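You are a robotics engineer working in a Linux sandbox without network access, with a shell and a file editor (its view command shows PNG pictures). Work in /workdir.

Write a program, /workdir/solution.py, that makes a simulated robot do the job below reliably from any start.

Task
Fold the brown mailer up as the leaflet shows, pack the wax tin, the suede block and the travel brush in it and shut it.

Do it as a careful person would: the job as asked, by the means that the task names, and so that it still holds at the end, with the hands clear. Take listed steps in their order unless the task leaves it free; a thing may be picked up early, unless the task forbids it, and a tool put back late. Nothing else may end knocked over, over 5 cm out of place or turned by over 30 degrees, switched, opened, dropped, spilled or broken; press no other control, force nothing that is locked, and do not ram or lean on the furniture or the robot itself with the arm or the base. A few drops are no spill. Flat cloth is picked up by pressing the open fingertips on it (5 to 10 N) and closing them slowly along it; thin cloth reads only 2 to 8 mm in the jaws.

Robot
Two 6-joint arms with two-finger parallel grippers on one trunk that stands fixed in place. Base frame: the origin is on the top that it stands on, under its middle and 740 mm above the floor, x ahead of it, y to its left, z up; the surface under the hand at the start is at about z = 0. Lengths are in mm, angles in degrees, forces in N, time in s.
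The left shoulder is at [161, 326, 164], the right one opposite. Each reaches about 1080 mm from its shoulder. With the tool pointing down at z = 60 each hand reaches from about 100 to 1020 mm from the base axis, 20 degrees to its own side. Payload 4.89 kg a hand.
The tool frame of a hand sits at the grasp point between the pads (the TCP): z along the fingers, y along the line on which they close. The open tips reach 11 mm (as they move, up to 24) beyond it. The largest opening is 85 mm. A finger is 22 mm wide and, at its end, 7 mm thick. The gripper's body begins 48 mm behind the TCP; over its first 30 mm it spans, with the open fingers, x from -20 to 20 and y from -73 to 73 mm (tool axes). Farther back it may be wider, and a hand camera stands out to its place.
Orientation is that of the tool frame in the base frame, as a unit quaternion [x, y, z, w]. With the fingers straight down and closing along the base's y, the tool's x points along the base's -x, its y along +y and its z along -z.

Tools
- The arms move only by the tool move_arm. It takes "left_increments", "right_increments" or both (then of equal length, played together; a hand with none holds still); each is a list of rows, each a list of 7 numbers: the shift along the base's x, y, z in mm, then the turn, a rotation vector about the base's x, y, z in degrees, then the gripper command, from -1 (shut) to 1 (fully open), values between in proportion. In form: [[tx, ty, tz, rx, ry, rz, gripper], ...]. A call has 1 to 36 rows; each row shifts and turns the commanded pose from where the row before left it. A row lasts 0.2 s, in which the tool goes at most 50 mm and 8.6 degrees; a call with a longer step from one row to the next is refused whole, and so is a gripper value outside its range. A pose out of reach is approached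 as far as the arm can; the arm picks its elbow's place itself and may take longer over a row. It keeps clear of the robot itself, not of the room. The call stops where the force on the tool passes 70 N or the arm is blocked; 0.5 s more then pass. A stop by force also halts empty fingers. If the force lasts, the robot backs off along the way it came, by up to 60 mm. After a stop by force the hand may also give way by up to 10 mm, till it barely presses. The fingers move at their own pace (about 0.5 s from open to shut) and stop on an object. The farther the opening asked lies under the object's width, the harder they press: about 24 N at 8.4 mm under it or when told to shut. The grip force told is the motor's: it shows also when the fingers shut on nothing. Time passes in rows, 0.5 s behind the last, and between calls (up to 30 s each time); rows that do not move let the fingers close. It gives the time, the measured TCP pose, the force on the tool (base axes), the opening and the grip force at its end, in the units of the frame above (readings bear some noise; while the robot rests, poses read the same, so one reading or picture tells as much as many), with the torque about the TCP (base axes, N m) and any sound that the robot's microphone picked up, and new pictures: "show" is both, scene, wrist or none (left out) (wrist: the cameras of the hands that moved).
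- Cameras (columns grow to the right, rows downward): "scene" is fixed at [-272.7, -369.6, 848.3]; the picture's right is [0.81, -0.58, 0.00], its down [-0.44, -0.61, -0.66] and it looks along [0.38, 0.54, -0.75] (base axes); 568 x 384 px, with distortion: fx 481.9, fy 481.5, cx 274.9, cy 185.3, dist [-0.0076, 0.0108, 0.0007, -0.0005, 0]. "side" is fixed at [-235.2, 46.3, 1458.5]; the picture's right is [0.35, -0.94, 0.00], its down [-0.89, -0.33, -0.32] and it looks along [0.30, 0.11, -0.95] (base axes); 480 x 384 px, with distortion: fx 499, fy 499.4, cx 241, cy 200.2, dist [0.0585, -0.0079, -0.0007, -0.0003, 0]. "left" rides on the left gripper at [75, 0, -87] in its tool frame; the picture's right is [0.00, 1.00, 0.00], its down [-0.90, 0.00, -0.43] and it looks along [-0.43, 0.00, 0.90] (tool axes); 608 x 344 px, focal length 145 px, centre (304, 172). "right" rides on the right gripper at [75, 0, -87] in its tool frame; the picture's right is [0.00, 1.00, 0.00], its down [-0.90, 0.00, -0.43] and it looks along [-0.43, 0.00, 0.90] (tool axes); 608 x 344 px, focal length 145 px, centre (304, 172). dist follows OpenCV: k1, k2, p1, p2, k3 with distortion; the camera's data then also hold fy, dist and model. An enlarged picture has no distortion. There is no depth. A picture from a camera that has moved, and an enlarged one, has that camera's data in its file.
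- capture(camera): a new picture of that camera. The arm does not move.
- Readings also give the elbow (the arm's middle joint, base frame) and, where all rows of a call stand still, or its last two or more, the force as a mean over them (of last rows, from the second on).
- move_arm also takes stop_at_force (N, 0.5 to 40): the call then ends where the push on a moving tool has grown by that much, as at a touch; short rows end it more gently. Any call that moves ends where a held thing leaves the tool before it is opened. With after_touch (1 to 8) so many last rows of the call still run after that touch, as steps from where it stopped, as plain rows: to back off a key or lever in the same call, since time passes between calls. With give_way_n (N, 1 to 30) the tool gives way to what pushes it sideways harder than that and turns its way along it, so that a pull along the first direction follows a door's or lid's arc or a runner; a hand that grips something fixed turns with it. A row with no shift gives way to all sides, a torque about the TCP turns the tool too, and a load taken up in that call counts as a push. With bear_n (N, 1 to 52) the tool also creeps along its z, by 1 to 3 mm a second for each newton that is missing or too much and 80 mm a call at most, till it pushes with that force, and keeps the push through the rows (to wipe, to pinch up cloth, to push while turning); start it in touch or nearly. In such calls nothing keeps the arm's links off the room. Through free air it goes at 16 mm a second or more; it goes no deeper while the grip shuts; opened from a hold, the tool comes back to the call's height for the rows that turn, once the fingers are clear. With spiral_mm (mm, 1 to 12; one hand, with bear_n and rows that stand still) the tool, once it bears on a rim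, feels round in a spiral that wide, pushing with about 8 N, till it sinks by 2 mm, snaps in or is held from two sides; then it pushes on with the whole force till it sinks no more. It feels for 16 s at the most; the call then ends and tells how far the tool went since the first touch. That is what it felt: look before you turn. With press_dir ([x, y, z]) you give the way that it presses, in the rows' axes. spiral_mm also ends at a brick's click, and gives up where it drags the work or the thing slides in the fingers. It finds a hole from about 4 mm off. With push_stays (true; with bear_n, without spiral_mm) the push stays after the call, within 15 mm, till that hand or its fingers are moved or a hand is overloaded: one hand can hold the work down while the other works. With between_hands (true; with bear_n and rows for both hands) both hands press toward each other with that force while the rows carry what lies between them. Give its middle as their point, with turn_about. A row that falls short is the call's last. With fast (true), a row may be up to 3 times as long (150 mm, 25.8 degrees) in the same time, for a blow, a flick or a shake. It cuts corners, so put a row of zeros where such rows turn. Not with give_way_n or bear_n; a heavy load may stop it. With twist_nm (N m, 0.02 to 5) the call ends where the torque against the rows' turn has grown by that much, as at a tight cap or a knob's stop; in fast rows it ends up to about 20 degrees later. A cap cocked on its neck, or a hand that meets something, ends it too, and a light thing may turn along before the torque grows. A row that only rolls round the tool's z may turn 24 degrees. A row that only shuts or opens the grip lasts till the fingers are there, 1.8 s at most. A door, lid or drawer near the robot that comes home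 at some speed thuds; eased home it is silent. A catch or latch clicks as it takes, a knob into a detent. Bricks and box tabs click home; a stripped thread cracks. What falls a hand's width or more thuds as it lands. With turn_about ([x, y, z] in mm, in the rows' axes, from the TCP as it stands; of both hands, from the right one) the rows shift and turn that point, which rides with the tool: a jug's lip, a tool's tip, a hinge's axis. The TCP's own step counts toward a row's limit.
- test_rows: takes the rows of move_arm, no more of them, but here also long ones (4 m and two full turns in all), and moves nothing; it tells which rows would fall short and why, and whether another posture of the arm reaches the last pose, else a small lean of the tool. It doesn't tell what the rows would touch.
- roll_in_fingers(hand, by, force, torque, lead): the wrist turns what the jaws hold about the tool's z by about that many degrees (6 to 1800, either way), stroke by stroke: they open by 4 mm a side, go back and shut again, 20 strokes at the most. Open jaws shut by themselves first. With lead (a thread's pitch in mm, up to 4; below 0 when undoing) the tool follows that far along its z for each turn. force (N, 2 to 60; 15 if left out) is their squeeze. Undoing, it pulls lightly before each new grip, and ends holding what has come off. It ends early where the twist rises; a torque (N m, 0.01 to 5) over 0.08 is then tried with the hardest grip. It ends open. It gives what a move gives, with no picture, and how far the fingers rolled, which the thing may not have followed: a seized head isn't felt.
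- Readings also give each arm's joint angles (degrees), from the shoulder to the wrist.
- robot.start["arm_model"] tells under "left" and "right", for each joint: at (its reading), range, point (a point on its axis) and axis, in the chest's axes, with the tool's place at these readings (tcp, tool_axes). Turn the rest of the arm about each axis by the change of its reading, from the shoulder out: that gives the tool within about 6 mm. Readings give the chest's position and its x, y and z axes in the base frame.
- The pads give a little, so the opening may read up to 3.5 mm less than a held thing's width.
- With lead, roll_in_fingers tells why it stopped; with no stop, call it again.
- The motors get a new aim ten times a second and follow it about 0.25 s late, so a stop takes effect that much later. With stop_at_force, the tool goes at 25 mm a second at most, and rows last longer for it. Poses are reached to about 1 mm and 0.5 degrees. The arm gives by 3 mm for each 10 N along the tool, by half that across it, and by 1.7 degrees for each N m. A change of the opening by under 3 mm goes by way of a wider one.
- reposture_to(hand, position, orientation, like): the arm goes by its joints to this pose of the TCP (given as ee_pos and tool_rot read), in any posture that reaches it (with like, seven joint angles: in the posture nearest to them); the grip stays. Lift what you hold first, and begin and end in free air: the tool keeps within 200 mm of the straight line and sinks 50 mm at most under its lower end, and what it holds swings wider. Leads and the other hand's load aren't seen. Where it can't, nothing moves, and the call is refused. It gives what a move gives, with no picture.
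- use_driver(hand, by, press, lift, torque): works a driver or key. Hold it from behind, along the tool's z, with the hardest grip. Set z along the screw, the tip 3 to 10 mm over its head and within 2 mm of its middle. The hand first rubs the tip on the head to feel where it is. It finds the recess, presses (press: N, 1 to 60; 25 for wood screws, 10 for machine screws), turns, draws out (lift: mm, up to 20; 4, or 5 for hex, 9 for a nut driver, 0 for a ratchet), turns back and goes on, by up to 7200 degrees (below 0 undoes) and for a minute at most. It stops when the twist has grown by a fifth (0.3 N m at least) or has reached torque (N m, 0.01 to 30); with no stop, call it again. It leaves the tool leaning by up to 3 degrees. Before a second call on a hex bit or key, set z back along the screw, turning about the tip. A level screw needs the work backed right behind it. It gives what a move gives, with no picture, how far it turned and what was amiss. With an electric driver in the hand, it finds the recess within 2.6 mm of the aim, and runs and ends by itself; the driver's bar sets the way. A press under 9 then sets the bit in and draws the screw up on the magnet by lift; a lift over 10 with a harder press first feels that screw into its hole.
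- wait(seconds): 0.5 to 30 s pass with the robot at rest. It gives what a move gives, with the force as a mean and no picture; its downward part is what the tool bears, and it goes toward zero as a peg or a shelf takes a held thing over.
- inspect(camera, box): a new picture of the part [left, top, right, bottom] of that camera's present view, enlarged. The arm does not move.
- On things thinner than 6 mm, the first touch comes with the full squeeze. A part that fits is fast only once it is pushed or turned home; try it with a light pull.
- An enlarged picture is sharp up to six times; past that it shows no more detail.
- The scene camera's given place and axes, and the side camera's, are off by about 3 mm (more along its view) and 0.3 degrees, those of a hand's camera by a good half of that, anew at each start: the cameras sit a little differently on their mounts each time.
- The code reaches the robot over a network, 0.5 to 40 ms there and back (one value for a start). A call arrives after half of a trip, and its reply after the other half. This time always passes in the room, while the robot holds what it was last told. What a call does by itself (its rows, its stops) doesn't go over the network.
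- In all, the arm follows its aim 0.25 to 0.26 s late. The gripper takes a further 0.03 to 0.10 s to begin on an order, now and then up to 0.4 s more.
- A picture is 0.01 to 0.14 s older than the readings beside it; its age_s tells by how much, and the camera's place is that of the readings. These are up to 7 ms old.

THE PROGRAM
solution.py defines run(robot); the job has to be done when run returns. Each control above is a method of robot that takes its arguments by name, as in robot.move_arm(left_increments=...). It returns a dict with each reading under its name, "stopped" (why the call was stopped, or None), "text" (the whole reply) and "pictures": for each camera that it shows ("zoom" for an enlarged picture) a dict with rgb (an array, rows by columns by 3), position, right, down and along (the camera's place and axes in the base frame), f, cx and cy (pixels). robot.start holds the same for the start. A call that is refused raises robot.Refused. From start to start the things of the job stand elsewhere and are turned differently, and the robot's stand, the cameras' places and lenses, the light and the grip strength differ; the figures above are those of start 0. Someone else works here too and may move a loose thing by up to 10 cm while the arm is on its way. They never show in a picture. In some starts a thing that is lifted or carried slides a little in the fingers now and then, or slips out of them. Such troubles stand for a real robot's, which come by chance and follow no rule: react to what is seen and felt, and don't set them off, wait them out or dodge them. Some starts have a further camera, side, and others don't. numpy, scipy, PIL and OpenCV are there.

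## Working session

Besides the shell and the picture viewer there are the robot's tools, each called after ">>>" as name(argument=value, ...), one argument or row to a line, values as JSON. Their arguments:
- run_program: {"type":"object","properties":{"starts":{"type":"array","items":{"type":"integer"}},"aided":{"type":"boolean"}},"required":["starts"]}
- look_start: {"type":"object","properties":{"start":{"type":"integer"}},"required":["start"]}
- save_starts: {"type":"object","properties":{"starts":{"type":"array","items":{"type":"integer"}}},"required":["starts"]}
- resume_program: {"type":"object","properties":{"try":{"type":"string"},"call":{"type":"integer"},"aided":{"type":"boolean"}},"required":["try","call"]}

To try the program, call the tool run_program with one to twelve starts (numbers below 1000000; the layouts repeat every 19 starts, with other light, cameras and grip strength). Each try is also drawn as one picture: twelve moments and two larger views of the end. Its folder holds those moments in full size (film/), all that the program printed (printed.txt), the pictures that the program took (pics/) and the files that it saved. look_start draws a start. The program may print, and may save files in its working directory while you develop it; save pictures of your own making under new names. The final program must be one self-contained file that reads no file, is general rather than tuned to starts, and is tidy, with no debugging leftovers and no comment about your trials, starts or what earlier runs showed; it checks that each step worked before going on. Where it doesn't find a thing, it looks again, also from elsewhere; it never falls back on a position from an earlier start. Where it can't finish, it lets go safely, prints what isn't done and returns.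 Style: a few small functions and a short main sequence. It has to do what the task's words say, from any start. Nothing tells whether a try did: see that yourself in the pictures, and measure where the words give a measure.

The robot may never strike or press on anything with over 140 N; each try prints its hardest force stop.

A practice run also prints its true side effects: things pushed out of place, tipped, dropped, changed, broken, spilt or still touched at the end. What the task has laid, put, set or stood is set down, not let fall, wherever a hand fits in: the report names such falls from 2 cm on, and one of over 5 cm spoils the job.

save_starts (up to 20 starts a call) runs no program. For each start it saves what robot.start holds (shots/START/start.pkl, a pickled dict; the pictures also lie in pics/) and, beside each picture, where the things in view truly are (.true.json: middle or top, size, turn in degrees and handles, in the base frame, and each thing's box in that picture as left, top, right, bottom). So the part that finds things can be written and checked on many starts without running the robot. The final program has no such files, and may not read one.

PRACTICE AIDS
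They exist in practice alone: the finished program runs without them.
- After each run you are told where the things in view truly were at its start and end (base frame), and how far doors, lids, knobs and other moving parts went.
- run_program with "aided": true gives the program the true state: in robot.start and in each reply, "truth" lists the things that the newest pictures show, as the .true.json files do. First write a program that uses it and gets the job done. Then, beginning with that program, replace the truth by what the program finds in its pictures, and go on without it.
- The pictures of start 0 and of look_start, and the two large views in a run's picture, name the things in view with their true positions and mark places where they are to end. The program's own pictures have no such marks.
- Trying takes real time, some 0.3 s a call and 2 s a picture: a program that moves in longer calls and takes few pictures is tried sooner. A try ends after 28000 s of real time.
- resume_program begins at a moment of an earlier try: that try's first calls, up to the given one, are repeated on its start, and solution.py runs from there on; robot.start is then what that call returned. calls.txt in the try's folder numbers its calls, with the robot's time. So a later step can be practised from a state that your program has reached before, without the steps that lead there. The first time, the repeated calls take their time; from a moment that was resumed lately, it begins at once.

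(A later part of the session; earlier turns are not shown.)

View /workdir/v.png

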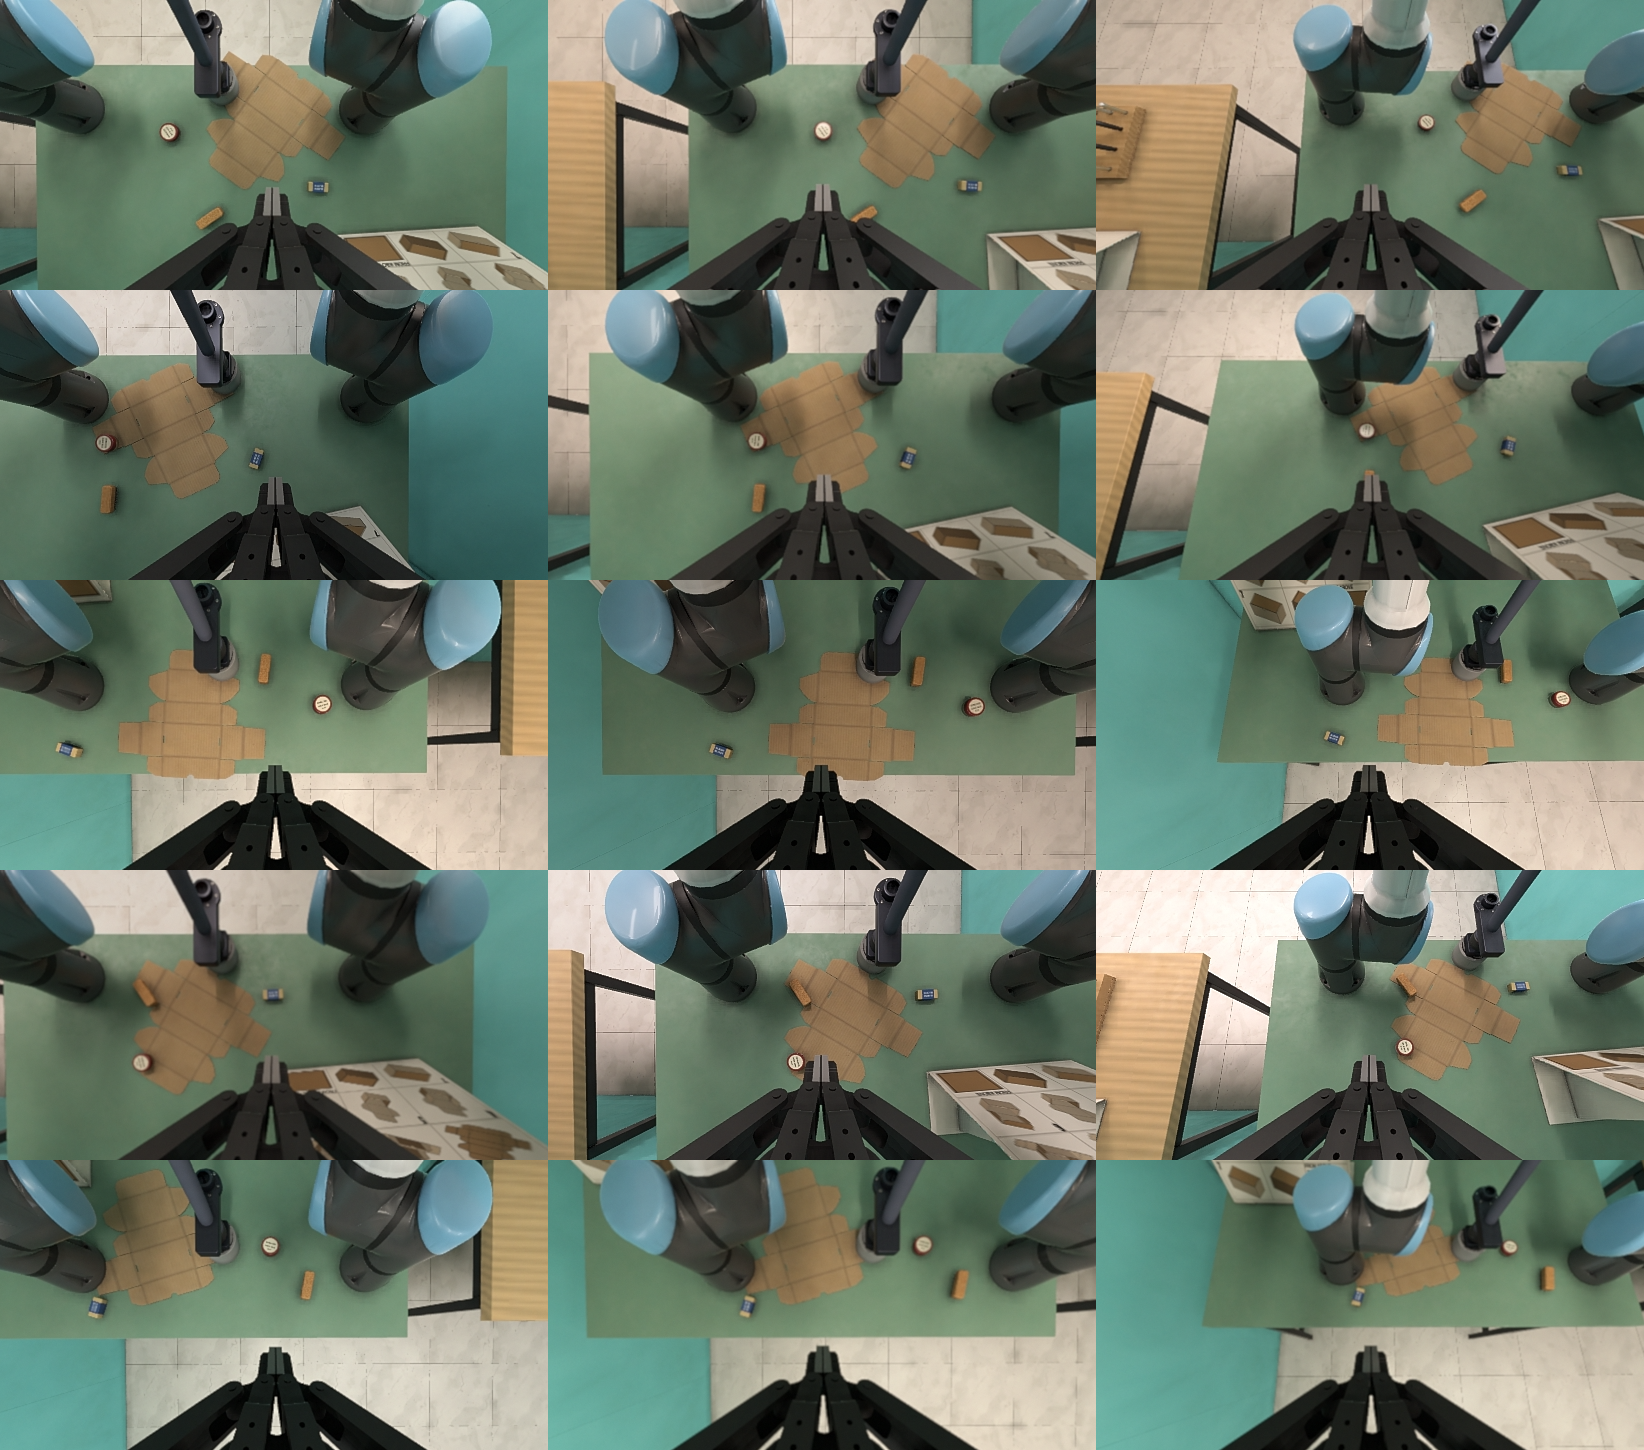

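```bash
cd /workdir; ls; ls src exp loc; cat src/a_motion.py src/b_room.py
```

```text
__pycache__
b.sh
exp
geo.py
lg.sh
loc
pics
rect.py
runs
s2.pk
shots
solution.py
src
start0
v
v.png
exp:
dbg.py
e1.py
e2.py
e3.py
e4.py
e5.py
e6.py
e7.py
e8.py
e9.py
f1.py
f2.py
f3.py
f4.py
g1.py
g2.py
g3.py
g4.py
g5.py
h1.py
h2.py
h3.py
lib.py
s1.py

loc:
base.py
f.sh
it1.py
k1.py
kin.py
lay.py
layouts.json
o1.py
o2.py
o3.py
o4.py
o5.py
o6.py
p1.py
p2.py
p3.py
p4.py
prof.py
q1.py
q2.py
q3.py
r1.py
s1.pk
s2.pk
s3.pk
s4.pk
s5.pk
s6.pk
sim.py
t0.py
t1.py
v.png

src:
a_motion.py
b_room.py
c_fold.py
d_pack.py
e_close.py
import re
import numpy as np
import cv2
from collections import namedtuple
from scipy.spatial.transform import Rotation

HANDS = {-1: "left", 1: "right"}
PAN_X, PAN_Y = 60.0, 420.0
CARD = 1.5


class Failed(Exception):
    """A step that could not be done."""


def vec(*values):
    return np.array(values, float)


def unit(degrees):
    return vec(np.cos(np.radians(degrees)), np.sin(np.radians(degrees)))


def spin(x=0.0, y=0.0, z=0.0):
    return Rotation.from_rotvec(np.radians([x, y, z]))


def tip_reach(opening):
    """How far the fingertips stand beyond the tool's centre point."""
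    return np.sqrt(57.5 ** 2 - (opening / 2 - 5.5) ** 2) - 33.1


def down(camera, lean_x=0.0, lean_y=0.0):
    """Fingers down, the camera toward that bearing, the wrist leaning toward +x and +y."""
    return spin(y=lean_x) * spin(x=-lean_y) * spin(z=camera) * spin(x=180)


def bearing(v):
    return np.degrees(np.arctan2(v[1], v[0]))


def pan_axis(hand):
    return vec(PAN_X, -hand * PAN_Y)


def stretch(hand, wrist):
    """The bearing in which that arm stretches to have its wrist there. The hand's camera cannot swing through it."""
    reach = wrist[:2] - pan_axis(hand)
    return bearing(reach) - hand * np.degrees(np.arcsin(min(1, 133.3 / np.linalg.norm(reach))))


# A waypoint: the point between the fingertips, the tool's turn, the opening, and mm per row to get there.
Way = namedtuple("Way", "tip turn opening pace", defaults=(None, None, 45.0))


class Arms:
    """Moves the hands (-1 left, 1 right) along waypoints given in a frame on the table."""

    def __init__(self, robot):
        self.robot, self.reading, self.slips = robot, robot.start, 0
        self.origin, self.axes = vec(0, 0, 0), spin()
        self.opening = {h: float(np.clip(self.read(h, "opening"), 0, 85)) for h in HANDS}
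        self.aim = {h: self.measured(h) for h in HANDS}

    def read(self, hand, name):
        return np.array(self.reading[f"{HANDS[hand]}_{name}"], float)

    def measured(self, hand):
        return self.read(hand, "ee_pos"), Rotation.from_quat(self.read(hand, "tool_rot"))

    def set_frame(self, x, y, yaw):
        self.origin, self.axes = vec(x, y, self.origin[2]), spin(z=yaw)

    def force(self, hand):
        return self.axes.inv().apply(self.read(hand, "ft_force"))

    def heard(self, sound):
        return sound in self.reading["text"]

    def stretch_way(self, hand):
        """The level direction in which that arm stretches out."""
        return self.axes.inv().apply([*unit(stretch(hand, self.aim[hand][0])), 0])[:2]

    def to_base(self, way):
        return way._replace(tip=self.origin + self.axes.apply(way.tip), turn=self.axes * way.turn)

    def from_base(self, way):
        return way._replace(tip=self.axes.inv().apply(way.tip - self.origin), turn=self.axes.inv() * way.turn)

    def local(self, pose, opening):
        tip = pose[0] + pose[1].apply([0, 0, tip_reach(max(opening, 0))])
        return self.from_base(Way(tip, pose[1], opening))

    def at(self, hand):
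        return self.local(self.aim[hand], self.opening[hand])

    def felt(self, hand):
        return self.local(self.measured(hand), float(np.clip(self.read(hand, "opening"), 0, 85)))

    def trust_reading(self, *hands):
        """In free air, count from where the hand really is, which cancels the arm's sag."""
        for hand in hands:
            self.aim[hand] = self.measured(hand)

    def poses(self, hand, ways):
        """One tool pose and opening for each row along the waypoints."""
        here, out = self.at(hand), []
        for way in ways:
            way = Way(*(old if new is None else new for old, new in zip(here, way)))
            shift, turn = np.subtract(way.tip, here.tip), (way.turn * here.turn.inv()).as_rotvec()
            sweep = np.degrees(np.linalg.norm(turn))
            count = max(np.linalg.norm(shift) / way.pace, sweep / min(8.0, way.pace), 1.0)
            for part in np.linspace(0, 1, int(np.ceil(count - 1e-6)) + 1)[1:]:
                opening = here.opening + part * (way.opening - here.opening)
                tool = self.axes * Rotation.from_rotvec(part * turn) * here.turn
                tip = self.origin + self.axes.apply(here.tip + part * shift)
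                out.append((tip - tool.apply([0, 0, tip_reach(max(opening, 0))]), tool, opening))
            here = way
        return out

    def move(self, paths, **options):
        """Plays each hand's waypoints together; returns why the arms stopped early, if they were asked to."""
        plans = {h: self.poses(h, ways) for h, ways in paths.items()}
        first, length = 0, max(map(len, plans.values()))
        while first < length:
            rows = {h: [] for h in plans}
            for hand, plan in plans.items():
                for i in range(first, min(first + 36, length)):
                    place, tool, opening = plan[min(i, len(plan) - 1)]
                    rows[hand].append(self.row(hand, place, tool, opening))
            self.reading = self.robot.move_arm(**{f"{HANDS[h]}_increments": r for h, r in rows.items()}, **options)
            stop, first = self.reading["stopped"], first + 36
            if stop:
                self.trust_reading(*HANDS)
                if "left the tool" in stop:
                    first += int(re.search(r"row (\d+)", stop).group(1)) - 37
                    if self.slips < 0: raise Failed(stop)
                    self.slips += 1
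                elif "stop_at_force" in options:
                    return stop
                else:
                    raise Failed(stop)
        return None

    def row(self, hand, place, tool, opening):
        """The next row for move_arm, shortened to what a row may do."""
        shift, turn = place - self.aim[hand][0], np.degrees((tool * self.aim[hand][1].inv()).as_rotvec())
        part = min(1.0, 49.9 / (np.linalg.norm(shift) + 1e-9), 8.55 / (np.linalg.norm(turn) + 1e-9))
        self.aim[hand], self.opening[hand] = (self.aim[hand][0] + part * shift, spin(*part * turn) * self.aim[hand][1]), opening
        return [float(v) for v in (*part * shift, *part * turn, np.clip(opening / 42.5 - 1, -1, 1))]

    def go(self, hand, *ways, **options):
        return self.move({hand: ways}, **options)


def pause(seconds):
    return [Way(None)] * round(seconds / 0.2)


def route(arms, hand, goal, height):
    """Waypoints to the goal by way of that height, round the arm's own base and the way that the wrist can turn."""
    def polar(way):
        tip, turn = arms.to_base(way)[:2]
        fingers, reach = turn.apply([0, 0, 1]), tip[:2] - pan_axis(hand)
        lean = vec(fingers[1], -fingers[0], 0) * np.degrees(np.arccos(min(1, -fingers[2]))) / (np.hypot(*fingers[:2]) + 1e-9)
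        twist = bearing((spin(*-lean) * turn).apply([1, 0, 0])) - stretch(hand, tip - 266 * fingers)
        return vec(np.linalg.norm(reach), (hand * bearing(reach) + 120) % 360 - 120, twist % 360, *lean)

    here, ways = arms.at(hand), []
    start, end = polar(here), polar(goal)
    steps = int(np.abs((end - start) / [45, 2600 / max(start[0], end[0]), 7.5, 7.5, 7.5, 7.5]).max()) + 1
    for radius, angle, twist, *lean in np.linspace(start, end, steps + 1)[1:]:
        tip = vec(*pan_axis(hand) + radius * unit(hand * angle), height)
        turn = spin(*lean) * down(twist + stretch(hand, tip + spin(*lean).apply([0, 0, 266])))
        ways.append(arms.from_base(Way(tip, turn, goal.opening)))
    return [Way(vec(*here.tip[:2], max(height, here.tip[2]))), *ways, goal]


def balls(*rods):
    """Rows of x, y, z and radius that fill these rods, each given by its ends and radius."""
    return np.vstack([np.linspace([*a, r], [*b, r], 2 + int(np.linalg.norm(np.subtract(a, b)) / 30)) for a, b, r in rods])


def gap(these, those):
    return (np.linalg.norm(these[:, None, :3] - those[None, :, :3], axis=2) - these[:, 3:] - those[:, 3]).min()


MAST = balls(((0, 0, 0), (0, 0, 30), 48), ((-60, 0, 75), (35, 0, 75), 25), ((10, 0, 80), (-110, 0, 850), 20))


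def arm_shape(hand, way):
    """Balls for the arm's base and upper arm, its forearm and its hand, and the degrees that its joints have left."""
    mirror = vec(1, hand, 1, 1)
    tip, (camera, jaws, fingers) = way.tip * mirror[:3], way.turn.apply(np.eye(3)) * mirror[:3]
    wrist, shoulder = tip - 266 * fingers, vec(*pan_axis(1), 163)
    ahead, side = vec(*unit(stretch(1, wrist)), 0), vec(*unit(stretch(1, wrist) + 90), 0)
    outer = np.cross(fingers, side) / np.linalg.norm(np.cross(fingers, side))
    knee = wrist - 100 * outer - 127 * side
    span = vec((knee - shoulder) @ ahead, knee[2] - 163)
    length = np.clip(np.linalg.norm(span), 40, 816)
    lift = unit(bearing(span) + np.degrees(np.arccos((425 ** 2 + length ** 2 - 392 ** 2) / (850 * length))))
    elbow = shoulder + 425 * (lift[0] * ahead + [0, 0, lift[1]])
    near = balls((shoulder - [0, 0, 143], shoulder, 62), (shoulder + 58 * side, shoulder + 158 * side, 60), (shoulder + 138 * side, elbow + 138 * side, 50))
    middle = balls((elbow + 20 * side, elbow + 150 * side, 57), (elbow + 7 * side, knee, 38))
    far = balls((knee - 20 * side, knee + 110 * side, 41), (wrist - 110 * outer, wrist - 10 * outer, 41), (wrist - 22 * fingers, tip - 114 * fingers, 41),
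                (tip - 134 * fingers + 40 * camera, tip - 123 * fingers + 81 * camera, 24), (tip - 90 * fingers - 55 * jaws, tip - 90 * fingers + 55 * jaws, 20))
    twist = abs(bearing([-camera @ outer, camera @ np.cross(fingers, outer)]))
    return near * mirror, middle * mirror, far * mirror, min(175 - twist, (length - 118) / 2, (810 - length) / 2)


def room(hand, way, obstacles):
    """About how many millimetres the arm has to spare at a waypoint in the base frame."""
    near, middle, far, joints = arm_shape(hand, way)
    return min(2 * joints, gap(near, far) - 45, gap(np.vstack([near, middle, far]), MAST), gap(far, obstacles), (far[:, 2] - far[:, 3]).min() + 10)
```

```bash
cd /workdir; cat src/c_fold.py src/d_pack.py
```

```text
HINGE_X, HINGE_Y, WALL, LID, TUCK = 83.3, 48.7, 61.7, 94.9, 56.2
FINGER = 11.0


def outward(hand):
    return 90 - 90 * hand


def lowest(turn):
    """How far a corner of the shut fingertips lies under their middle."""
    return -min(turn.apply([[x, y, 0] for x in (-FINGER, FINGER) for y in (-7, 7)])[:, 2])


def press(arms, hand, xy, turn, newtons=32.0):
    """Pins the card under the shut fingertips."""
    level = CARD + lowest(turn)
    arms.go(hand, Way(vec(*xy, level + 4), turn, 0))
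    arms.trust_reading(hand)
    arms.go(hand, Way(vec(*xy, level - 1), turn, pace=2.5), Way(vec(*xy, level - newtons / 3), pace=5))
    bear(arms, hand, newtons)


def bear(arms, hand, newtons):
    """Brings a pressing hand to that force."""
    for _ in range(3):
        missing = newtons - arms.force(hand)[2]
        if abs(missing) < 5:
            return
        arms.go(hand, Way(arms.at(hand).tip - [0, 0, missing / 3], pace=4))


def swing(hinge, out, radius, angles, back, up, pace):
    """Fingertip waypoints round a crease that lies on the table."""
    return [Way(vec(*(hinge + out * (radius * unit(a)[0] + back)), up + radius * unit(a)[1]), pace=pace) for a in angles]


def catch_edge(arms, hand, hinge, out, length, turn):
    """Creases a flat flap up by its edge with the fingers' side; returns the waypoints that get under it."""
    beside, level, hold = hinge + out * (length + FINGER + 5), lowest(turn), arms.force(-hand)[2]
    arms.go(hand, Way(vec(*beside, level + 12), turn, 0))
    # Friction digs the tips in when they slide away from the shoulder, and lifts them the other way.
    away, across = arms.stretch_way(hand), vec(out[1], -out[0])
    aslant = across * np.sign(across @ away) * np.clip(4 - 12 * out @ away, 0, 10)
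    for deeper in (0, 0.6, 1.2):
        low = level - 1.2 - 2 * out @ away - deeper
        arms.go(hand, Way(vec(*(beside + aslant), level + 4)))
        arms.trust_reading(hand)
        arms.go(hand, Way(vec(*(beside + aslant), low), turn, pace=2))
        arms.go(hand, Way(vec(*(beside - (9 + deeper) * out), low), pace=3))
        edge = (arms.felt(hand).tip[:2] - hinge) @ out - length; say(arms, 'catch', ())
        bear(arms, -hand, hold)
        arms.go(hand, *swing(hinge, out, length - 4, (0, 3, 7, 12), edge, low + 0.6, 4)); say(arms, 'lift', ())
        if arms.force(hand)[:2] @ out > 2.2:
            arms.go(hand, *swing(hinge, out, length - 3.5, range(18, 61, 7), edge, level - 0.8, 8)); say(arms, 'up')
            again = swing(hinge, out, length, range(18, 44, 5), edge - 2.5, 3 - length * unit(18)[1], 8)
            return [Way(vec(*beside, 0.75 * length)), Way(vec(*beside, 3 + level), pace=25), *again]
        arms.go(hand, Way(vec(*beside, 15)))
    raise Failed("a flap would not lift")


def chain(wall, lid, hand_angle, slack=0.0, **rest):
    """The pinch on the tuck flap that gives the back wall and the lid's crease these angles."""
    y, z = vec(HINGE_Y, CARD / 2) + WALL * unit(wall) + (LID + slack) * unit(wall + lid) + 28 * unit(hand_angle)
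    return Way(vec(30, y, z), down(0, 0, 90 - hand_angle), **rest)


def along(way, distance, **changes):
    """The waypoint moved along its own fingers."""
    return way._replace(tip=way.tip + way.turn.apply([0, 0, distance]), **changes)


def blend(*corners, steps=4):
    """Evenly spaced values between tuples of numbers."""
    return [np.add(a, np.subtract(b, a) * k / steps) for a, b in zip(corners, corners[1:]) for k in range(1, steps + 1)]


def grab_tuck(arms):
    hinge, out = vec(30, HINGE_Y + WALL + LID), vec(0, 1)
    press(arms, -1, (15, 135), down(180, -10, -25)); say(arms, 'press', ())
    arms.go(1, *catch_edge(arms, 1, hinge, out, TUCK, down(90)), Way(vec(30, hinge[1] + 6, 25), pace=10)); say(arms, 'tuck')
    grip = chain(0, 0, 58, opening=34)
    arms.go(1, Way(vec(30, 262, 35), pace=25), Way(vec(30, 270, 70)), along(grip, -42))
    arms.trust_reading(1)
    arms.go(1, grip._replace(pace=15), Way(None, opening=0), *pause(0.4)); say(arms, 'pinch', ())
    arms.go(-1, Way(vec(15, 135, 40)))


def fold_back_wall(arms):
    press(arms, -1, (0, -24), down(-90, -17, -15), 38); look(arms, 'press')
    ways = lambda *corners: [chain(*angles, pace=22) for angles in blend(*corners)]
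    arms.go(1, *ways((0, 0, 58, 0), (25, 0, 65, 4), (60, 0, 85, 5), (100, 0, 115, 5.5))); say(arms, 'A')
    arms.go(1, *ways((100, 0, 115, 5), (60, 0, 78, 3), (20, 0, 56, 2))); say(arms, 'B')
    arms.go(1, *ways((20, 0, 56, 2), (55, -50, 58, 0), (110, -70, 75, 0), (153, -80, 90, 0))); say(arms, 'D')
    arms.go(1, *pause(7), *ways((153, -80, 90, 0), (90, -40, 90, 0)))
    arms.go(1, Way(None, opening=40), along(arms.at(1), -45, opening=40)); say(arms, 'free')
    arms.go(-1, Way(vec(0, -24, 20)))


def fold_front_wall(arms):
    hinge, out = vec(66, -HINGE_Y), vec(0, -1)
    press(arms, -1, (-30, 28), down(-90, -18, -3), 38)
    arms.go(1, Way(vec(120, 0, 190), None, 0), Way(vec(60, -110, 90), down(-90)))
    start = catch_edge(arms, 1, vec(54, -HINGE_Y), out, 61.3, down(-90))
    arms.go(1, *start, *swing(hinge, out, 45, (*range(45, 151, 15), 155), FINGER, CARD, 12)); say(arms, 'front')
    arms.go(1, *pause(7), *swing(hinge, out, 45, (120, 90, 70), 16, 5, 25), Way(vec(66, -95, 90))); say(arms, 'free')


def hold_floor(arms, hand):
    """Pins the floor on that hand's side, from above the walls."""
    turn = down(outward(hand), 14 * hand)
    arms.go(hand, Way(vec(60 * hand, 0, 85), turn, 0))
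    press(arms, hand, (42 * hand, 0), turn, 25); look(arms, 'hold')


def fold_ear(arms, hand, end):
    """Sweeps a front (-1) or back (1) ear nearly flat onto its wall, so that it springs back to square."""
    def way(out, into, z, lean_out, lean_y, swivel=0, pace=14):
        turn = down(-90 + hand * swivel, hand * lean_out, lean_y)
        return Way(vec(hand * (HINGE_X + out), end * (HINGE_Y - into), z), turn, 0, pace)

    if end > 0:
        start = [way(66, 10, 85, 6, 0, 90, 45), way(66, -34, 14, 14, 8, 90, 30), way(33, -33, 12, 32, 10, 90, 25)]
        sweep = [way(30, 14, 12, 26, 10, 90), way(16, 29, 33, 16, 0, 45)]
    else:
        start = [way(66, -10, 85, 0, -6, 0, 45), way(64, -36, 12, 0, -6, 0, 30), way(32, -34, 10, 0, -10, 0, 25)]
        sweep = [way(29, 11, 10, 9, -11, 20), way(15, 29, 33, 12, 4)]
    sweep += [way(-8, 32, 33, 10, 2 - 8 * end), way(-19, 26, 27, 5, -16 * end)]
    look(arms, 'pre'); arms.go(hand, *start)
    arms.trust_reading(hand)
    arms.go(hand, *sweep, way(-26, 21, 12, 4, -16 * end, 0, 8), way(-27, 16, 12, 4, -16 * end, 0, 4)); say(arms, 'ear')
    arms.go(hand, *pause(2), *sweep[:1:-1], way(16, 30, 33, 12, 4), way(30, 36, 85, 8, 0, 0, 45)); say(arms, 'free')


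def right_walls(arms):
    """Nudges both long walls upright again, or their ears would stand too high for the side walls."""
    front = lambda y, z, pace=45: Way(vec(58, y, z), down(-90), 0, pace)
    back = lambda y, z, pace=45: Way(vec(30, y, z), down(0, 8, 8), 0, pace)
    arms.go(1, front(-20, 85), front(-88, 85), front(-88, 42), front(-58, 42, 10), *pause(1), front(-80, 42), front(-80, 90)); say(arms, 'front')
    arms.go(1, Way(vec(110, -30, 140)), Way(vec(120, 100, 200), down(0, 8, 8)), back(215, 200), back(215, 105), back(165, 112, 20),
            back(105, 145, 15), *pause(2)); say(arms, 'back')
    arms.go(1, back(190, 125, 25), back(195, 215), Way(vec(130, 100, 215)), Way(vec(150, 22, 130))); say(arms, 'back')


def roll_side(arms, hand):
    """Raises a side wall, rolls its inner wall over and down, and presses its tab home with the palm."""
    def fork(x, z, lean, opening, y, tilt=12, pace=15):
        middle = vec(x, z) + opening / 2 * unit(-lean)
        return Way(vec(hand * middle[0], y, middle[1]), down(-90, hand * lean, tilt), opening, pace)

    turn, over = down(outward(hand), 0, 12), down(outward(-hand), -14 * hand, -4)
    arms.move({hand: [Way(arms.at(hand).tip * [1, 1, 0] + [0, 0, 85]), Way(vec(230 * hand, 22, 85), turn, 0)],
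               -hand: [Way(arms.at(-hand).tip * [1, 1, 0] + [0, 0, 85]), *pause(0.6), Way(vec(122 * hand, -8, 85), over, 0)]})
    look(arms, 'pre'); press(arms, -hand, (122 * hand, -8), over)
    catch_edge(arms, hand, vec(150 * hand, 22), vec(hand, 0), 63.3, turn)
    arms.move({hand: [Way(vec(230 * hand, 22, 50)), fork(232, 45, 12, 0, 28, pace=45)], -hand: [*pause(0.6), Way(vec(122 * hand, -8, 85))]})
    hold_floor(arms, -hand)
    arms.go(hand, fork(228, 6, 12, 0, 28, pace=25))
    path = ((212, 8, 12, 0, 28), (175, 38, 18, 0, 20), (135, 66, 26, 0, 10), (100, 84, 34, 50, 0, 14), (72, 84, 40, 50, 0, 14),
            (50, 76, 40, 50, 0, 14), (46, 63, 25, 46, 0), (53, 38, 10, 35, 10, 0), (60, 30, 2, 30, 22, -22), (81, 24, 0, 4.5, 27, -35))
    arms.go(hand, *(fork(*p) for p in path)); say(arms, 'roll')
    arms.go(hand, fork(81, 6, 0, 4.5, 27, -35, 5))
    for z in (1, -2, -4.5, -7):
        arms.go(hand, fork(81, z, 0, 4.5, 27, -35, 3)); say(arms, 'down', ())
        if arms.heard("click") or arms.force(hand)[2] > 50:
            break
    arms.go(hand, fork(81, 14, 0, 4.5, 27, -35), fork(74, 24, 0, 20, 27, -33), fork(74, 85, 0, 20, 0, 0, 45)); say(arms, 'free')


# Size, and each item's place in the box, whether it lies across it, and the hand's lean; the jaws close along the box.
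Item = namedtuple("Item", "size place across lean")
ITEMS = {"wax tin": Item((52, 52, 17), (19, -14), False, 0), "suede block": Item((58, 27, 16), (16, 29), False, -10),
         "travel brush": Item((80, 28, 22), (-33, 1.5), True, 0)}
Grasp = namedtuple("Grasp", "room hand way width lean")


def grasps(item, hand, pose, leans, obstacles, ways=None):
    """Grasps of an item that lies at x, y, yaw in the base frame, the roomiest first."""
    found = []
    for across in ways or {item.across, True}:
        width = item.size[across]
        for twist in range(0, 360, 30) if item.size[0] == item.size[1] else (90 * across, 90 * across + 180):
            for lean in leans:
                turn = spin(z=pose[2] + twist) * down(-90, 0, lean)
                way = Way(vec(*pose[:2], 2.5 + FINGER * abs(unit(lean)[1])), turn, min(85, width + 35))
                found.append(Grasp(min(room(hand, way, obstacles), 45) - abs(lean) / 2, hand, way, width, lean))
    return sorted(found, key=lambda grasp: -grasp.room)


def pick(arms, grasp):
    """Takes a thing off the table; returns whether it is in the jaws."""
    hand, way, shut = grasp.hand, arms.from_base(grasp.way), grasp.width - 10
    arms.go(hand, *route(arms, hand, way._replace(tip=way.tip + [0, 0, 45]), 170))
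    arms.trust_reading(hand)
    arms.go(hand, way._replace(pace=15), Way(None, opening=shut, pace=8), *pause(0.6), Way(way.tip + [0, 0, 50], pace=20))
    return abs(arms.read(hand, "opening") - grasp.width + 1.5) < 5


def set_down(arms, hand, way, width):
    """Lowers a held thing until it touches, and lets go."""
    arms.go(hand, *route(arms, hand, way._replace(tip=way.tip + [0, 0, 80], opening=width - 10), 170))
    arms.trust_reading(hand)
    arms.go(hand, Way(way.tip + [0, 0, 20], way.turn, pace=20))
    arms.go(hand, Way(way.tip - [0, 0, 4], pace=4), stop_at_force=4)
    arms.go(hand, Way(None, opening=width + 7), *pause(0.4), Way(way.tip + [0, 0, 130], pace=25))


def stand_by(arms, hand):
    arms.go(hand, *route(arms, hand, arms.from_base(Way(vec(340, -hand * 250, 280), down(180), 0)), 280))
```

```bash
cd /workdir; cat src/e_close.py exp/dbg.py exp/h2.py exp/s1.py
```

```text
RIM_X, RIM_Z = 83.5, 63.5


def grip_side(arms, hand):
    """Takes the double side wall between the jaws, which also squares the box to the hand."""
    turn = down(-90, 0, -15)
    arms.go(hand, Way(vec(hand * RIM_X, -30, 100), turn, 36))
    arms.trust_reading(hand)
    arms.go(hand, Way(vec(hand * RIM_X, -14, 40), turn, pace=20), Way(None, opening=0, pace=10), *pause(0.4))


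def leave_side(arms, hand):
    arms.go(hand, Way(None, opening=30), along(arms.at(hand), -60, opening=30))


def fold_wing(arms, hand):
    """Pushes a lid wing forward from behind, sweeps it over, and pinches it flat on the lid."""
    def way(x, y, z, opening, swivel, pace=14, lean=36, tilt=14):
        turn = spin(x=-tilt) * spin(z=hand * swivel) * down(outward(hand), hand * lean)
        return Way(vec(hand * x, y, z) + turn.apply([0, -hand * opening / 2, 0]), turn, opening, pace)

    arms.go(hand, way(165, 50, 135, 0, 0, 45, 20, 0), way(165, 128, 100, 0, 0, 45, 25, 0), way(118, 126, 96, 0, 0, 30, 36, 5)); say(arms, 'behind')
    arms.go(hand, way(118, 90, 104, 10, 0), way(114, 44, 112, 50, 20)); say(arms, 'push')
    arms.go(hand, way(90, 36, 114, 70, 35)); say(arms, 'sweep')
    arms.go(hand, way(56, 42, 112, 60, 35)); say(arms, 'sweep')
    arms.go(hand, way(54, 54, 110, 30, 15, 6, 42), way(56, 60, 108, 2, 0, 4, 42), *pause(0.6)); say(arms, 'pinch')
    arms.go(hand, way(56, 42, 112, 60, 20, 8), way(95, 36, 125, 70, 20), way(150, 30, 160, 50, 0, 40, 20, 0)); say(arms, 'free')


def chain_point(rise, tuck, distance):
    """Side view of a point past the tuck's crease, with the lid open by rise."""
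    return vec(HINGE_Y + 4, WALL + 1) + LID * unit(180 - rise) + distance * unit(180 - rise + tuck)


def swing_lid(arms):
    """The left hand pushes the lid over the box; the right one holds the side wall until the wing comes."""
    def way(rise, pace=16):
        return Way(vec(0, *chain_point(rise, 46, 22) + 9 * unit(120 - rise)), down(-90), 0, pace)

    arms.go(-1, Way(vec(-60, 60, 235), down(-90), 0), Way(vec(0, 150, 215)), way(146, 30)); say(arms, 'behind')
    arms.go(-1, *(way(rise) for rise in (130, 115, 100, 88))); say(arms, 'lid')
    arms.go(1, Way(None, opening=30), Way(vec(RIM_X, -40, 85)), Way(vec(170, -20, 110))); say(arms, 'let go')
    arms.go(-1, *(way(rise) for rise in (75, 60, 45, 30, 14)), *pause(1)); say(arms, 'lid')
    arms.go(-1, way(30), way(50), way(65), Way(vec(-60, -60, 215))); say(arms, 'free')


def back_up(arms):
    """Stands both fingers behind the top of the back wall."""
    turn = down(-90, 0, 40)
    arms.go(1, Way(vec(160, 100, 110), turn, 70), Way(vec(0, 100, 75)), Way(vec(0, 75, 50)))
    arms.trust_reading(1)
    arms.go(1, Way(vec(0, HINGE_Y + 9, 50), turn, pace=5))


def finger_edge(y, z, lean, pace=10, above=0):
    """The waypoint that brings the back of the shut fingers to y and z, at that distance above their tips."""
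    turn = down(-90, 0, lean)
    return Way(vec(0, y, z) + turn.apply([FINGER, 0, above]), turn, 0, pace)


def crease_tuck(arms):
    """Catches the tuck flap's edge in the step above the fingertips, and bends it well past square."""
    step = lambda y, z, lean, pace=10: finger_edge(y, z, lean, pace, 39)
    arms.go(-1, step(-100, 225, 5, 45), step(-100, 150, 5, 30)); say(arms, 'before')
    arms.go(-1, step(-66, 148, 5)); say(arms, 'hook')
    arms.go(-1, step(-50, 118, 5), step(-31, 106, 0), *pause(3)); say(arms, 'hook')
    arms.go(-1, step(-60, 112, 0), step(-95, 125, 0, 16), step(-95, 215, 0, 45)); say(arms, 'free')


def tuck_in(arms):
    """Drags the tuck flap back by its face and down behind the front wall, through the thumb notch."""
    face = lambda rise, tuck, pace=10: finger_edge(*chain_point(rise, tuck, 44), -8, pace)
    arms.go(-1, face(75, 62, 30)); say(arms, 'over')
    arms.trust_reading(-1)
    arms.go(-1, face(60, 66), face(50, 72), face(47, 84)); say(arms, 'face')
    arms.go(-1, face(48, 100), face(48, 112)); say(arms, 'face')
    arms.go(-1, face(40, 113), face(30, 112), finger_edge(-36, 58, -8, 5)); say(arms, 'face')
    arms.go(-1, finger_edge(-44, 58, -8, 4), finger_edge(-62, 62, -8, 6)); say(arms, 'off')
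    arms.go(-1, finger_edge(-66, 135, 0, 25), finger_edge(-15, 135, 0, 25)); say(arms, 'up')


def press_lid(arms):
    top = lambda z, pace: Way(vec(0, -30, z), down(-90), 0, pace)
    arms.go(-1, top(125, 25), top(90, 10), top(RIM_Z + 5, 6)); say(arms, 'down')
    arms.trust_reading(-1)
    arms.go(-1, top(RIM_Z - 1, 2), *pause(8)); say(arms, 'shut')
    arms.go(-1, top(RIM_Z + 12, 3), top(90, 30)); say(arms, 'free')
    front = lambda y, z, pace: Way(vec(-35, y, z), down(-90), 0, pace)
    arms.go(-1, front(-85, 85, 45), front(-85, 48, 25), front(-60, 48, 5), *pause(4)); say(arms, 'front')
    arms.go(-1, front(-80, 48, 10), front(-80, 150, 45)); say(arms, 'free')

np.set_printoptions(precision=1, suppress=True, linewidth=200)
SHORT={'front wall':'front','back wall':'back','lid':'lid','tuck flap':'tuck'}
for _s,_n in(('left','L'),('right','R')):
    SHORT.update({_s+' front ear':'fe'+_n,_s+' back ear':'be'+_n,_s+' lid wing':'w'+_n,_s+' outer wall':'o'+_n,_s+' wall top':'t'+_n,_s+' inner wall':'i'+_n})
def log(*a):
    with open('log.txt','a') as f: print(*a,file=f)
def things(r):
    t=r.get('truth') or []
    if isinstance(t,dict): t=t.get('things',t)
    return {x['name']:x for x in t}
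def truth(A,cams=('scene','side')):
    T={}
    for c in cams:
        try: T.update(things(A.robot.capture(camera=c)))
        except A.robot.Refused: pass
    return T
def say(A,tag='',cams=('scene','side')):
    T=truth(A,cams); m=T.get('brown mailer')
    o=f"{tag} t={A.reading['time']:.1f} "+(f"[{m['centre'][0]:.0f} {m['centre'][1]:.0f} {m['centre'][2]:.0f} {m['yaw']:.0f} {m['tilt']}] " if m else '')
    o+=' '.join(f"{SHORT[n[13:]]}={t['now']:.0f}" for n,t in T.items() if 'now' in t and abs(t['now'])>1.5)
    for h in HANDS:
        F=A.force(h); e=A.felt(h).tip-A.at(h).tip
        if F[2]>15 and np.linalg.norm(F[:2])<10: o+=f' |{HANDS[h][0]}{F[2]:.0f}'
        elif np.linalg.norm(F)>1.8: o+=f" |{HANDS[h][0]} F{F} e{e}"
        if 1<A.read(h,'opening')<84: o+=f" o{A.read(h,'opening')}"
    if A.reading['stopped']: o+=' STOP '+str(A.reading['stopped'])
    for line in A.reading.get('text','').split('\n'):
        if not line.startswith(('left_','right_','chest','time','left joints','right joints','stopped')) and line.strip(): o+=' ~'+line[:120]
    log(re.sub(r' (fe|be)[RL]=(8[6-9]|9[0-5])','',o)); return T
def reframe(A,T):
    m=T['brown mailer']; A.set_frame(m['centre'][0],m['centre'][1],m['yaw'])
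def come_in(A):
    A.move({h:[Way(vec(*A.at(h).tip[:2],380),None,0)] for h in HANDS})
def look(A,tag):
    T=say(A,tag)
    if 'brown mailer' in T: reframe(A,T)
import pickle
NSHOT=[0]
def keep(A,tag,cams=('left','right'),pics=None):
    pics=pics or {}; T={}
    for c in cams:
        try: r=A.robot.capture(camera=c)
        except A.robot.Refused: continue
        pics[c]=r['pictures'][c]; T.update(things(r))
    NSHOT[0]+=1; pickle.dump(dict(tag=tag,pics=pics,truth=T,t=A.reading['time']),open(f'k{NSHOT[0]:02d}_{tag}.pk','wb')); return T
def pose_of(A,name):
    t=truth(A,('scene','side'))
    if name not in t: t=truth(A,('left','right'))
    if name in t: LAST[name]=t[name]
    t=LAST[name]; return vec(*t['centre'][:2],t['yaw'])
LAST={}
def tray(A):
    come_in(A)
    A.go(-1,*route(A,-1,Way(vec(15,135,60),down(180,-10,-25),0),250)); A.go(1,*route(A,1,Way(vec(30,279,60),down(90),0),250))
    grab_tuck(A)
    A.set_frame(240,-10,-90); A.move({1:[chain(0,0,58,pace=20)],-1:[Way(vec(-62,-30,50),down(-90,-15,-15))]}); look(A,'dragged')
    fold_back_wall(A); fold_front_wall(A)
    A.go(-1,Way(vec(-45,15,85)))
    hold_floor(A,-1); fold_ear(A,1,-1); fold_ear(A,1,1)
    hold_floor(A,1); A.go(-1,Way(vec(-60,0,85))); fold_ear(A,-1,1); fold_ear(A,-1,-1)
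    hold_floor(A,-1); A.go(1,Way(vec(50,0,85))); right_walls(A)
    roll_side(A,1); roll_side(A,-1)
    A.move({h:[Way(vec(70*h,0,85)),Way(vec(130*h,0,160),down(-90))] for h in HANDS}); look(A,'TRAY')
def pack(A):
    OB=balls(((200,-70,30),(300,-70,30),45),((200,50,30),(300,50,30),45),((370,-110,150),(370,90,150),45))
    for name,it in ITEMS.items():
        p=pose_of(A,name); hand=1 if p[1]<0 else -1; stand_by(A,-hand)
        g=grasps(it,hand,p,[it.lean],OB,[it.across])[0]; log(name,p,round(g.room))
        if g.room<10:
            g=grasps(it,hand,p,[0,-20,20,-32,32,-42,42],OB)[0]; log('stage',round(g.room),g.lean,g.width,pick(A,g))
            s=grasps(ITEMS['wax tin'],hand,(260,-hand*200,0),[g.lean],OB)[0]
            set_down(A,hand,A.from_base(s.way),g.width)
            p=pose_of(A,name); g=grasps(it,hand,p,[it.lean],OB,[it.across])[0]; log(name,p,round(g.room))
        log(pick(A,g))
        set_down(A,hand,Way(vec(*it.place,g.way.tip[2]+CARD),down(-90,0,it.lean)),g.width); T=truth(A,[HANDS[hand]])
        if name in T: log(A.axes.inv().apply(np.array(T[name]['centre'])-A.origin),T[name]['yaw'])
    A.go(1,*route(A,1,Way(vec(150,0,160),down(-90),0),200)); A.go(-1,*route(A,-1,Way(vec(-110,-20,160),down(-90),0),200))
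def wings(A):
    look(A,'PACKED'); grip_side(A,-1); fold_wing(A,1); leave_side(A,-1)
    A.go(1,Way(vec(130,-30,130),down(-90))); look(A,'s'); grip_side(A,1); fold_wing(A,-1); look(A,'WINGS')
def shut(A):
    swing_lid(A); look(A,'l'); back_up(A); crease_tuck(A); tuck_in(A); press_lid(A)
    A.go(1,Way(vec(0,100,80)),Way(vec(150,100,200))); A.robot.wait(seconds=10)
def run(robot):
    A=Arms(robot); LAST.update(things(robot.start)); reframe(A,LAST)
    try: tray(A); pack(A); wings(A); shut(A)
    except Failed as e: log('FAILED',e)
    say(A,'end',('scene','side','left','right'))
def run(robot):
    A=Arms(robot)
    A.move({h:route(A,h,Way(vec(270,-h*150,300),down(180,25),0),330) for h in HANDS}); keep(A,'a',('left','right','scene','side'))
    r=robot.inspect(camera='right',box=[204,72,404,222]); p=r['pictures']['zoom']; log({k:(v.shape if k=='rgb' else v) for k,v in p.items()})
    A.move({h:route(A,h,Way(vec(360,-h*330,310),down(180,35),0),310) for h in HANDS}); keep(A,'b')
```

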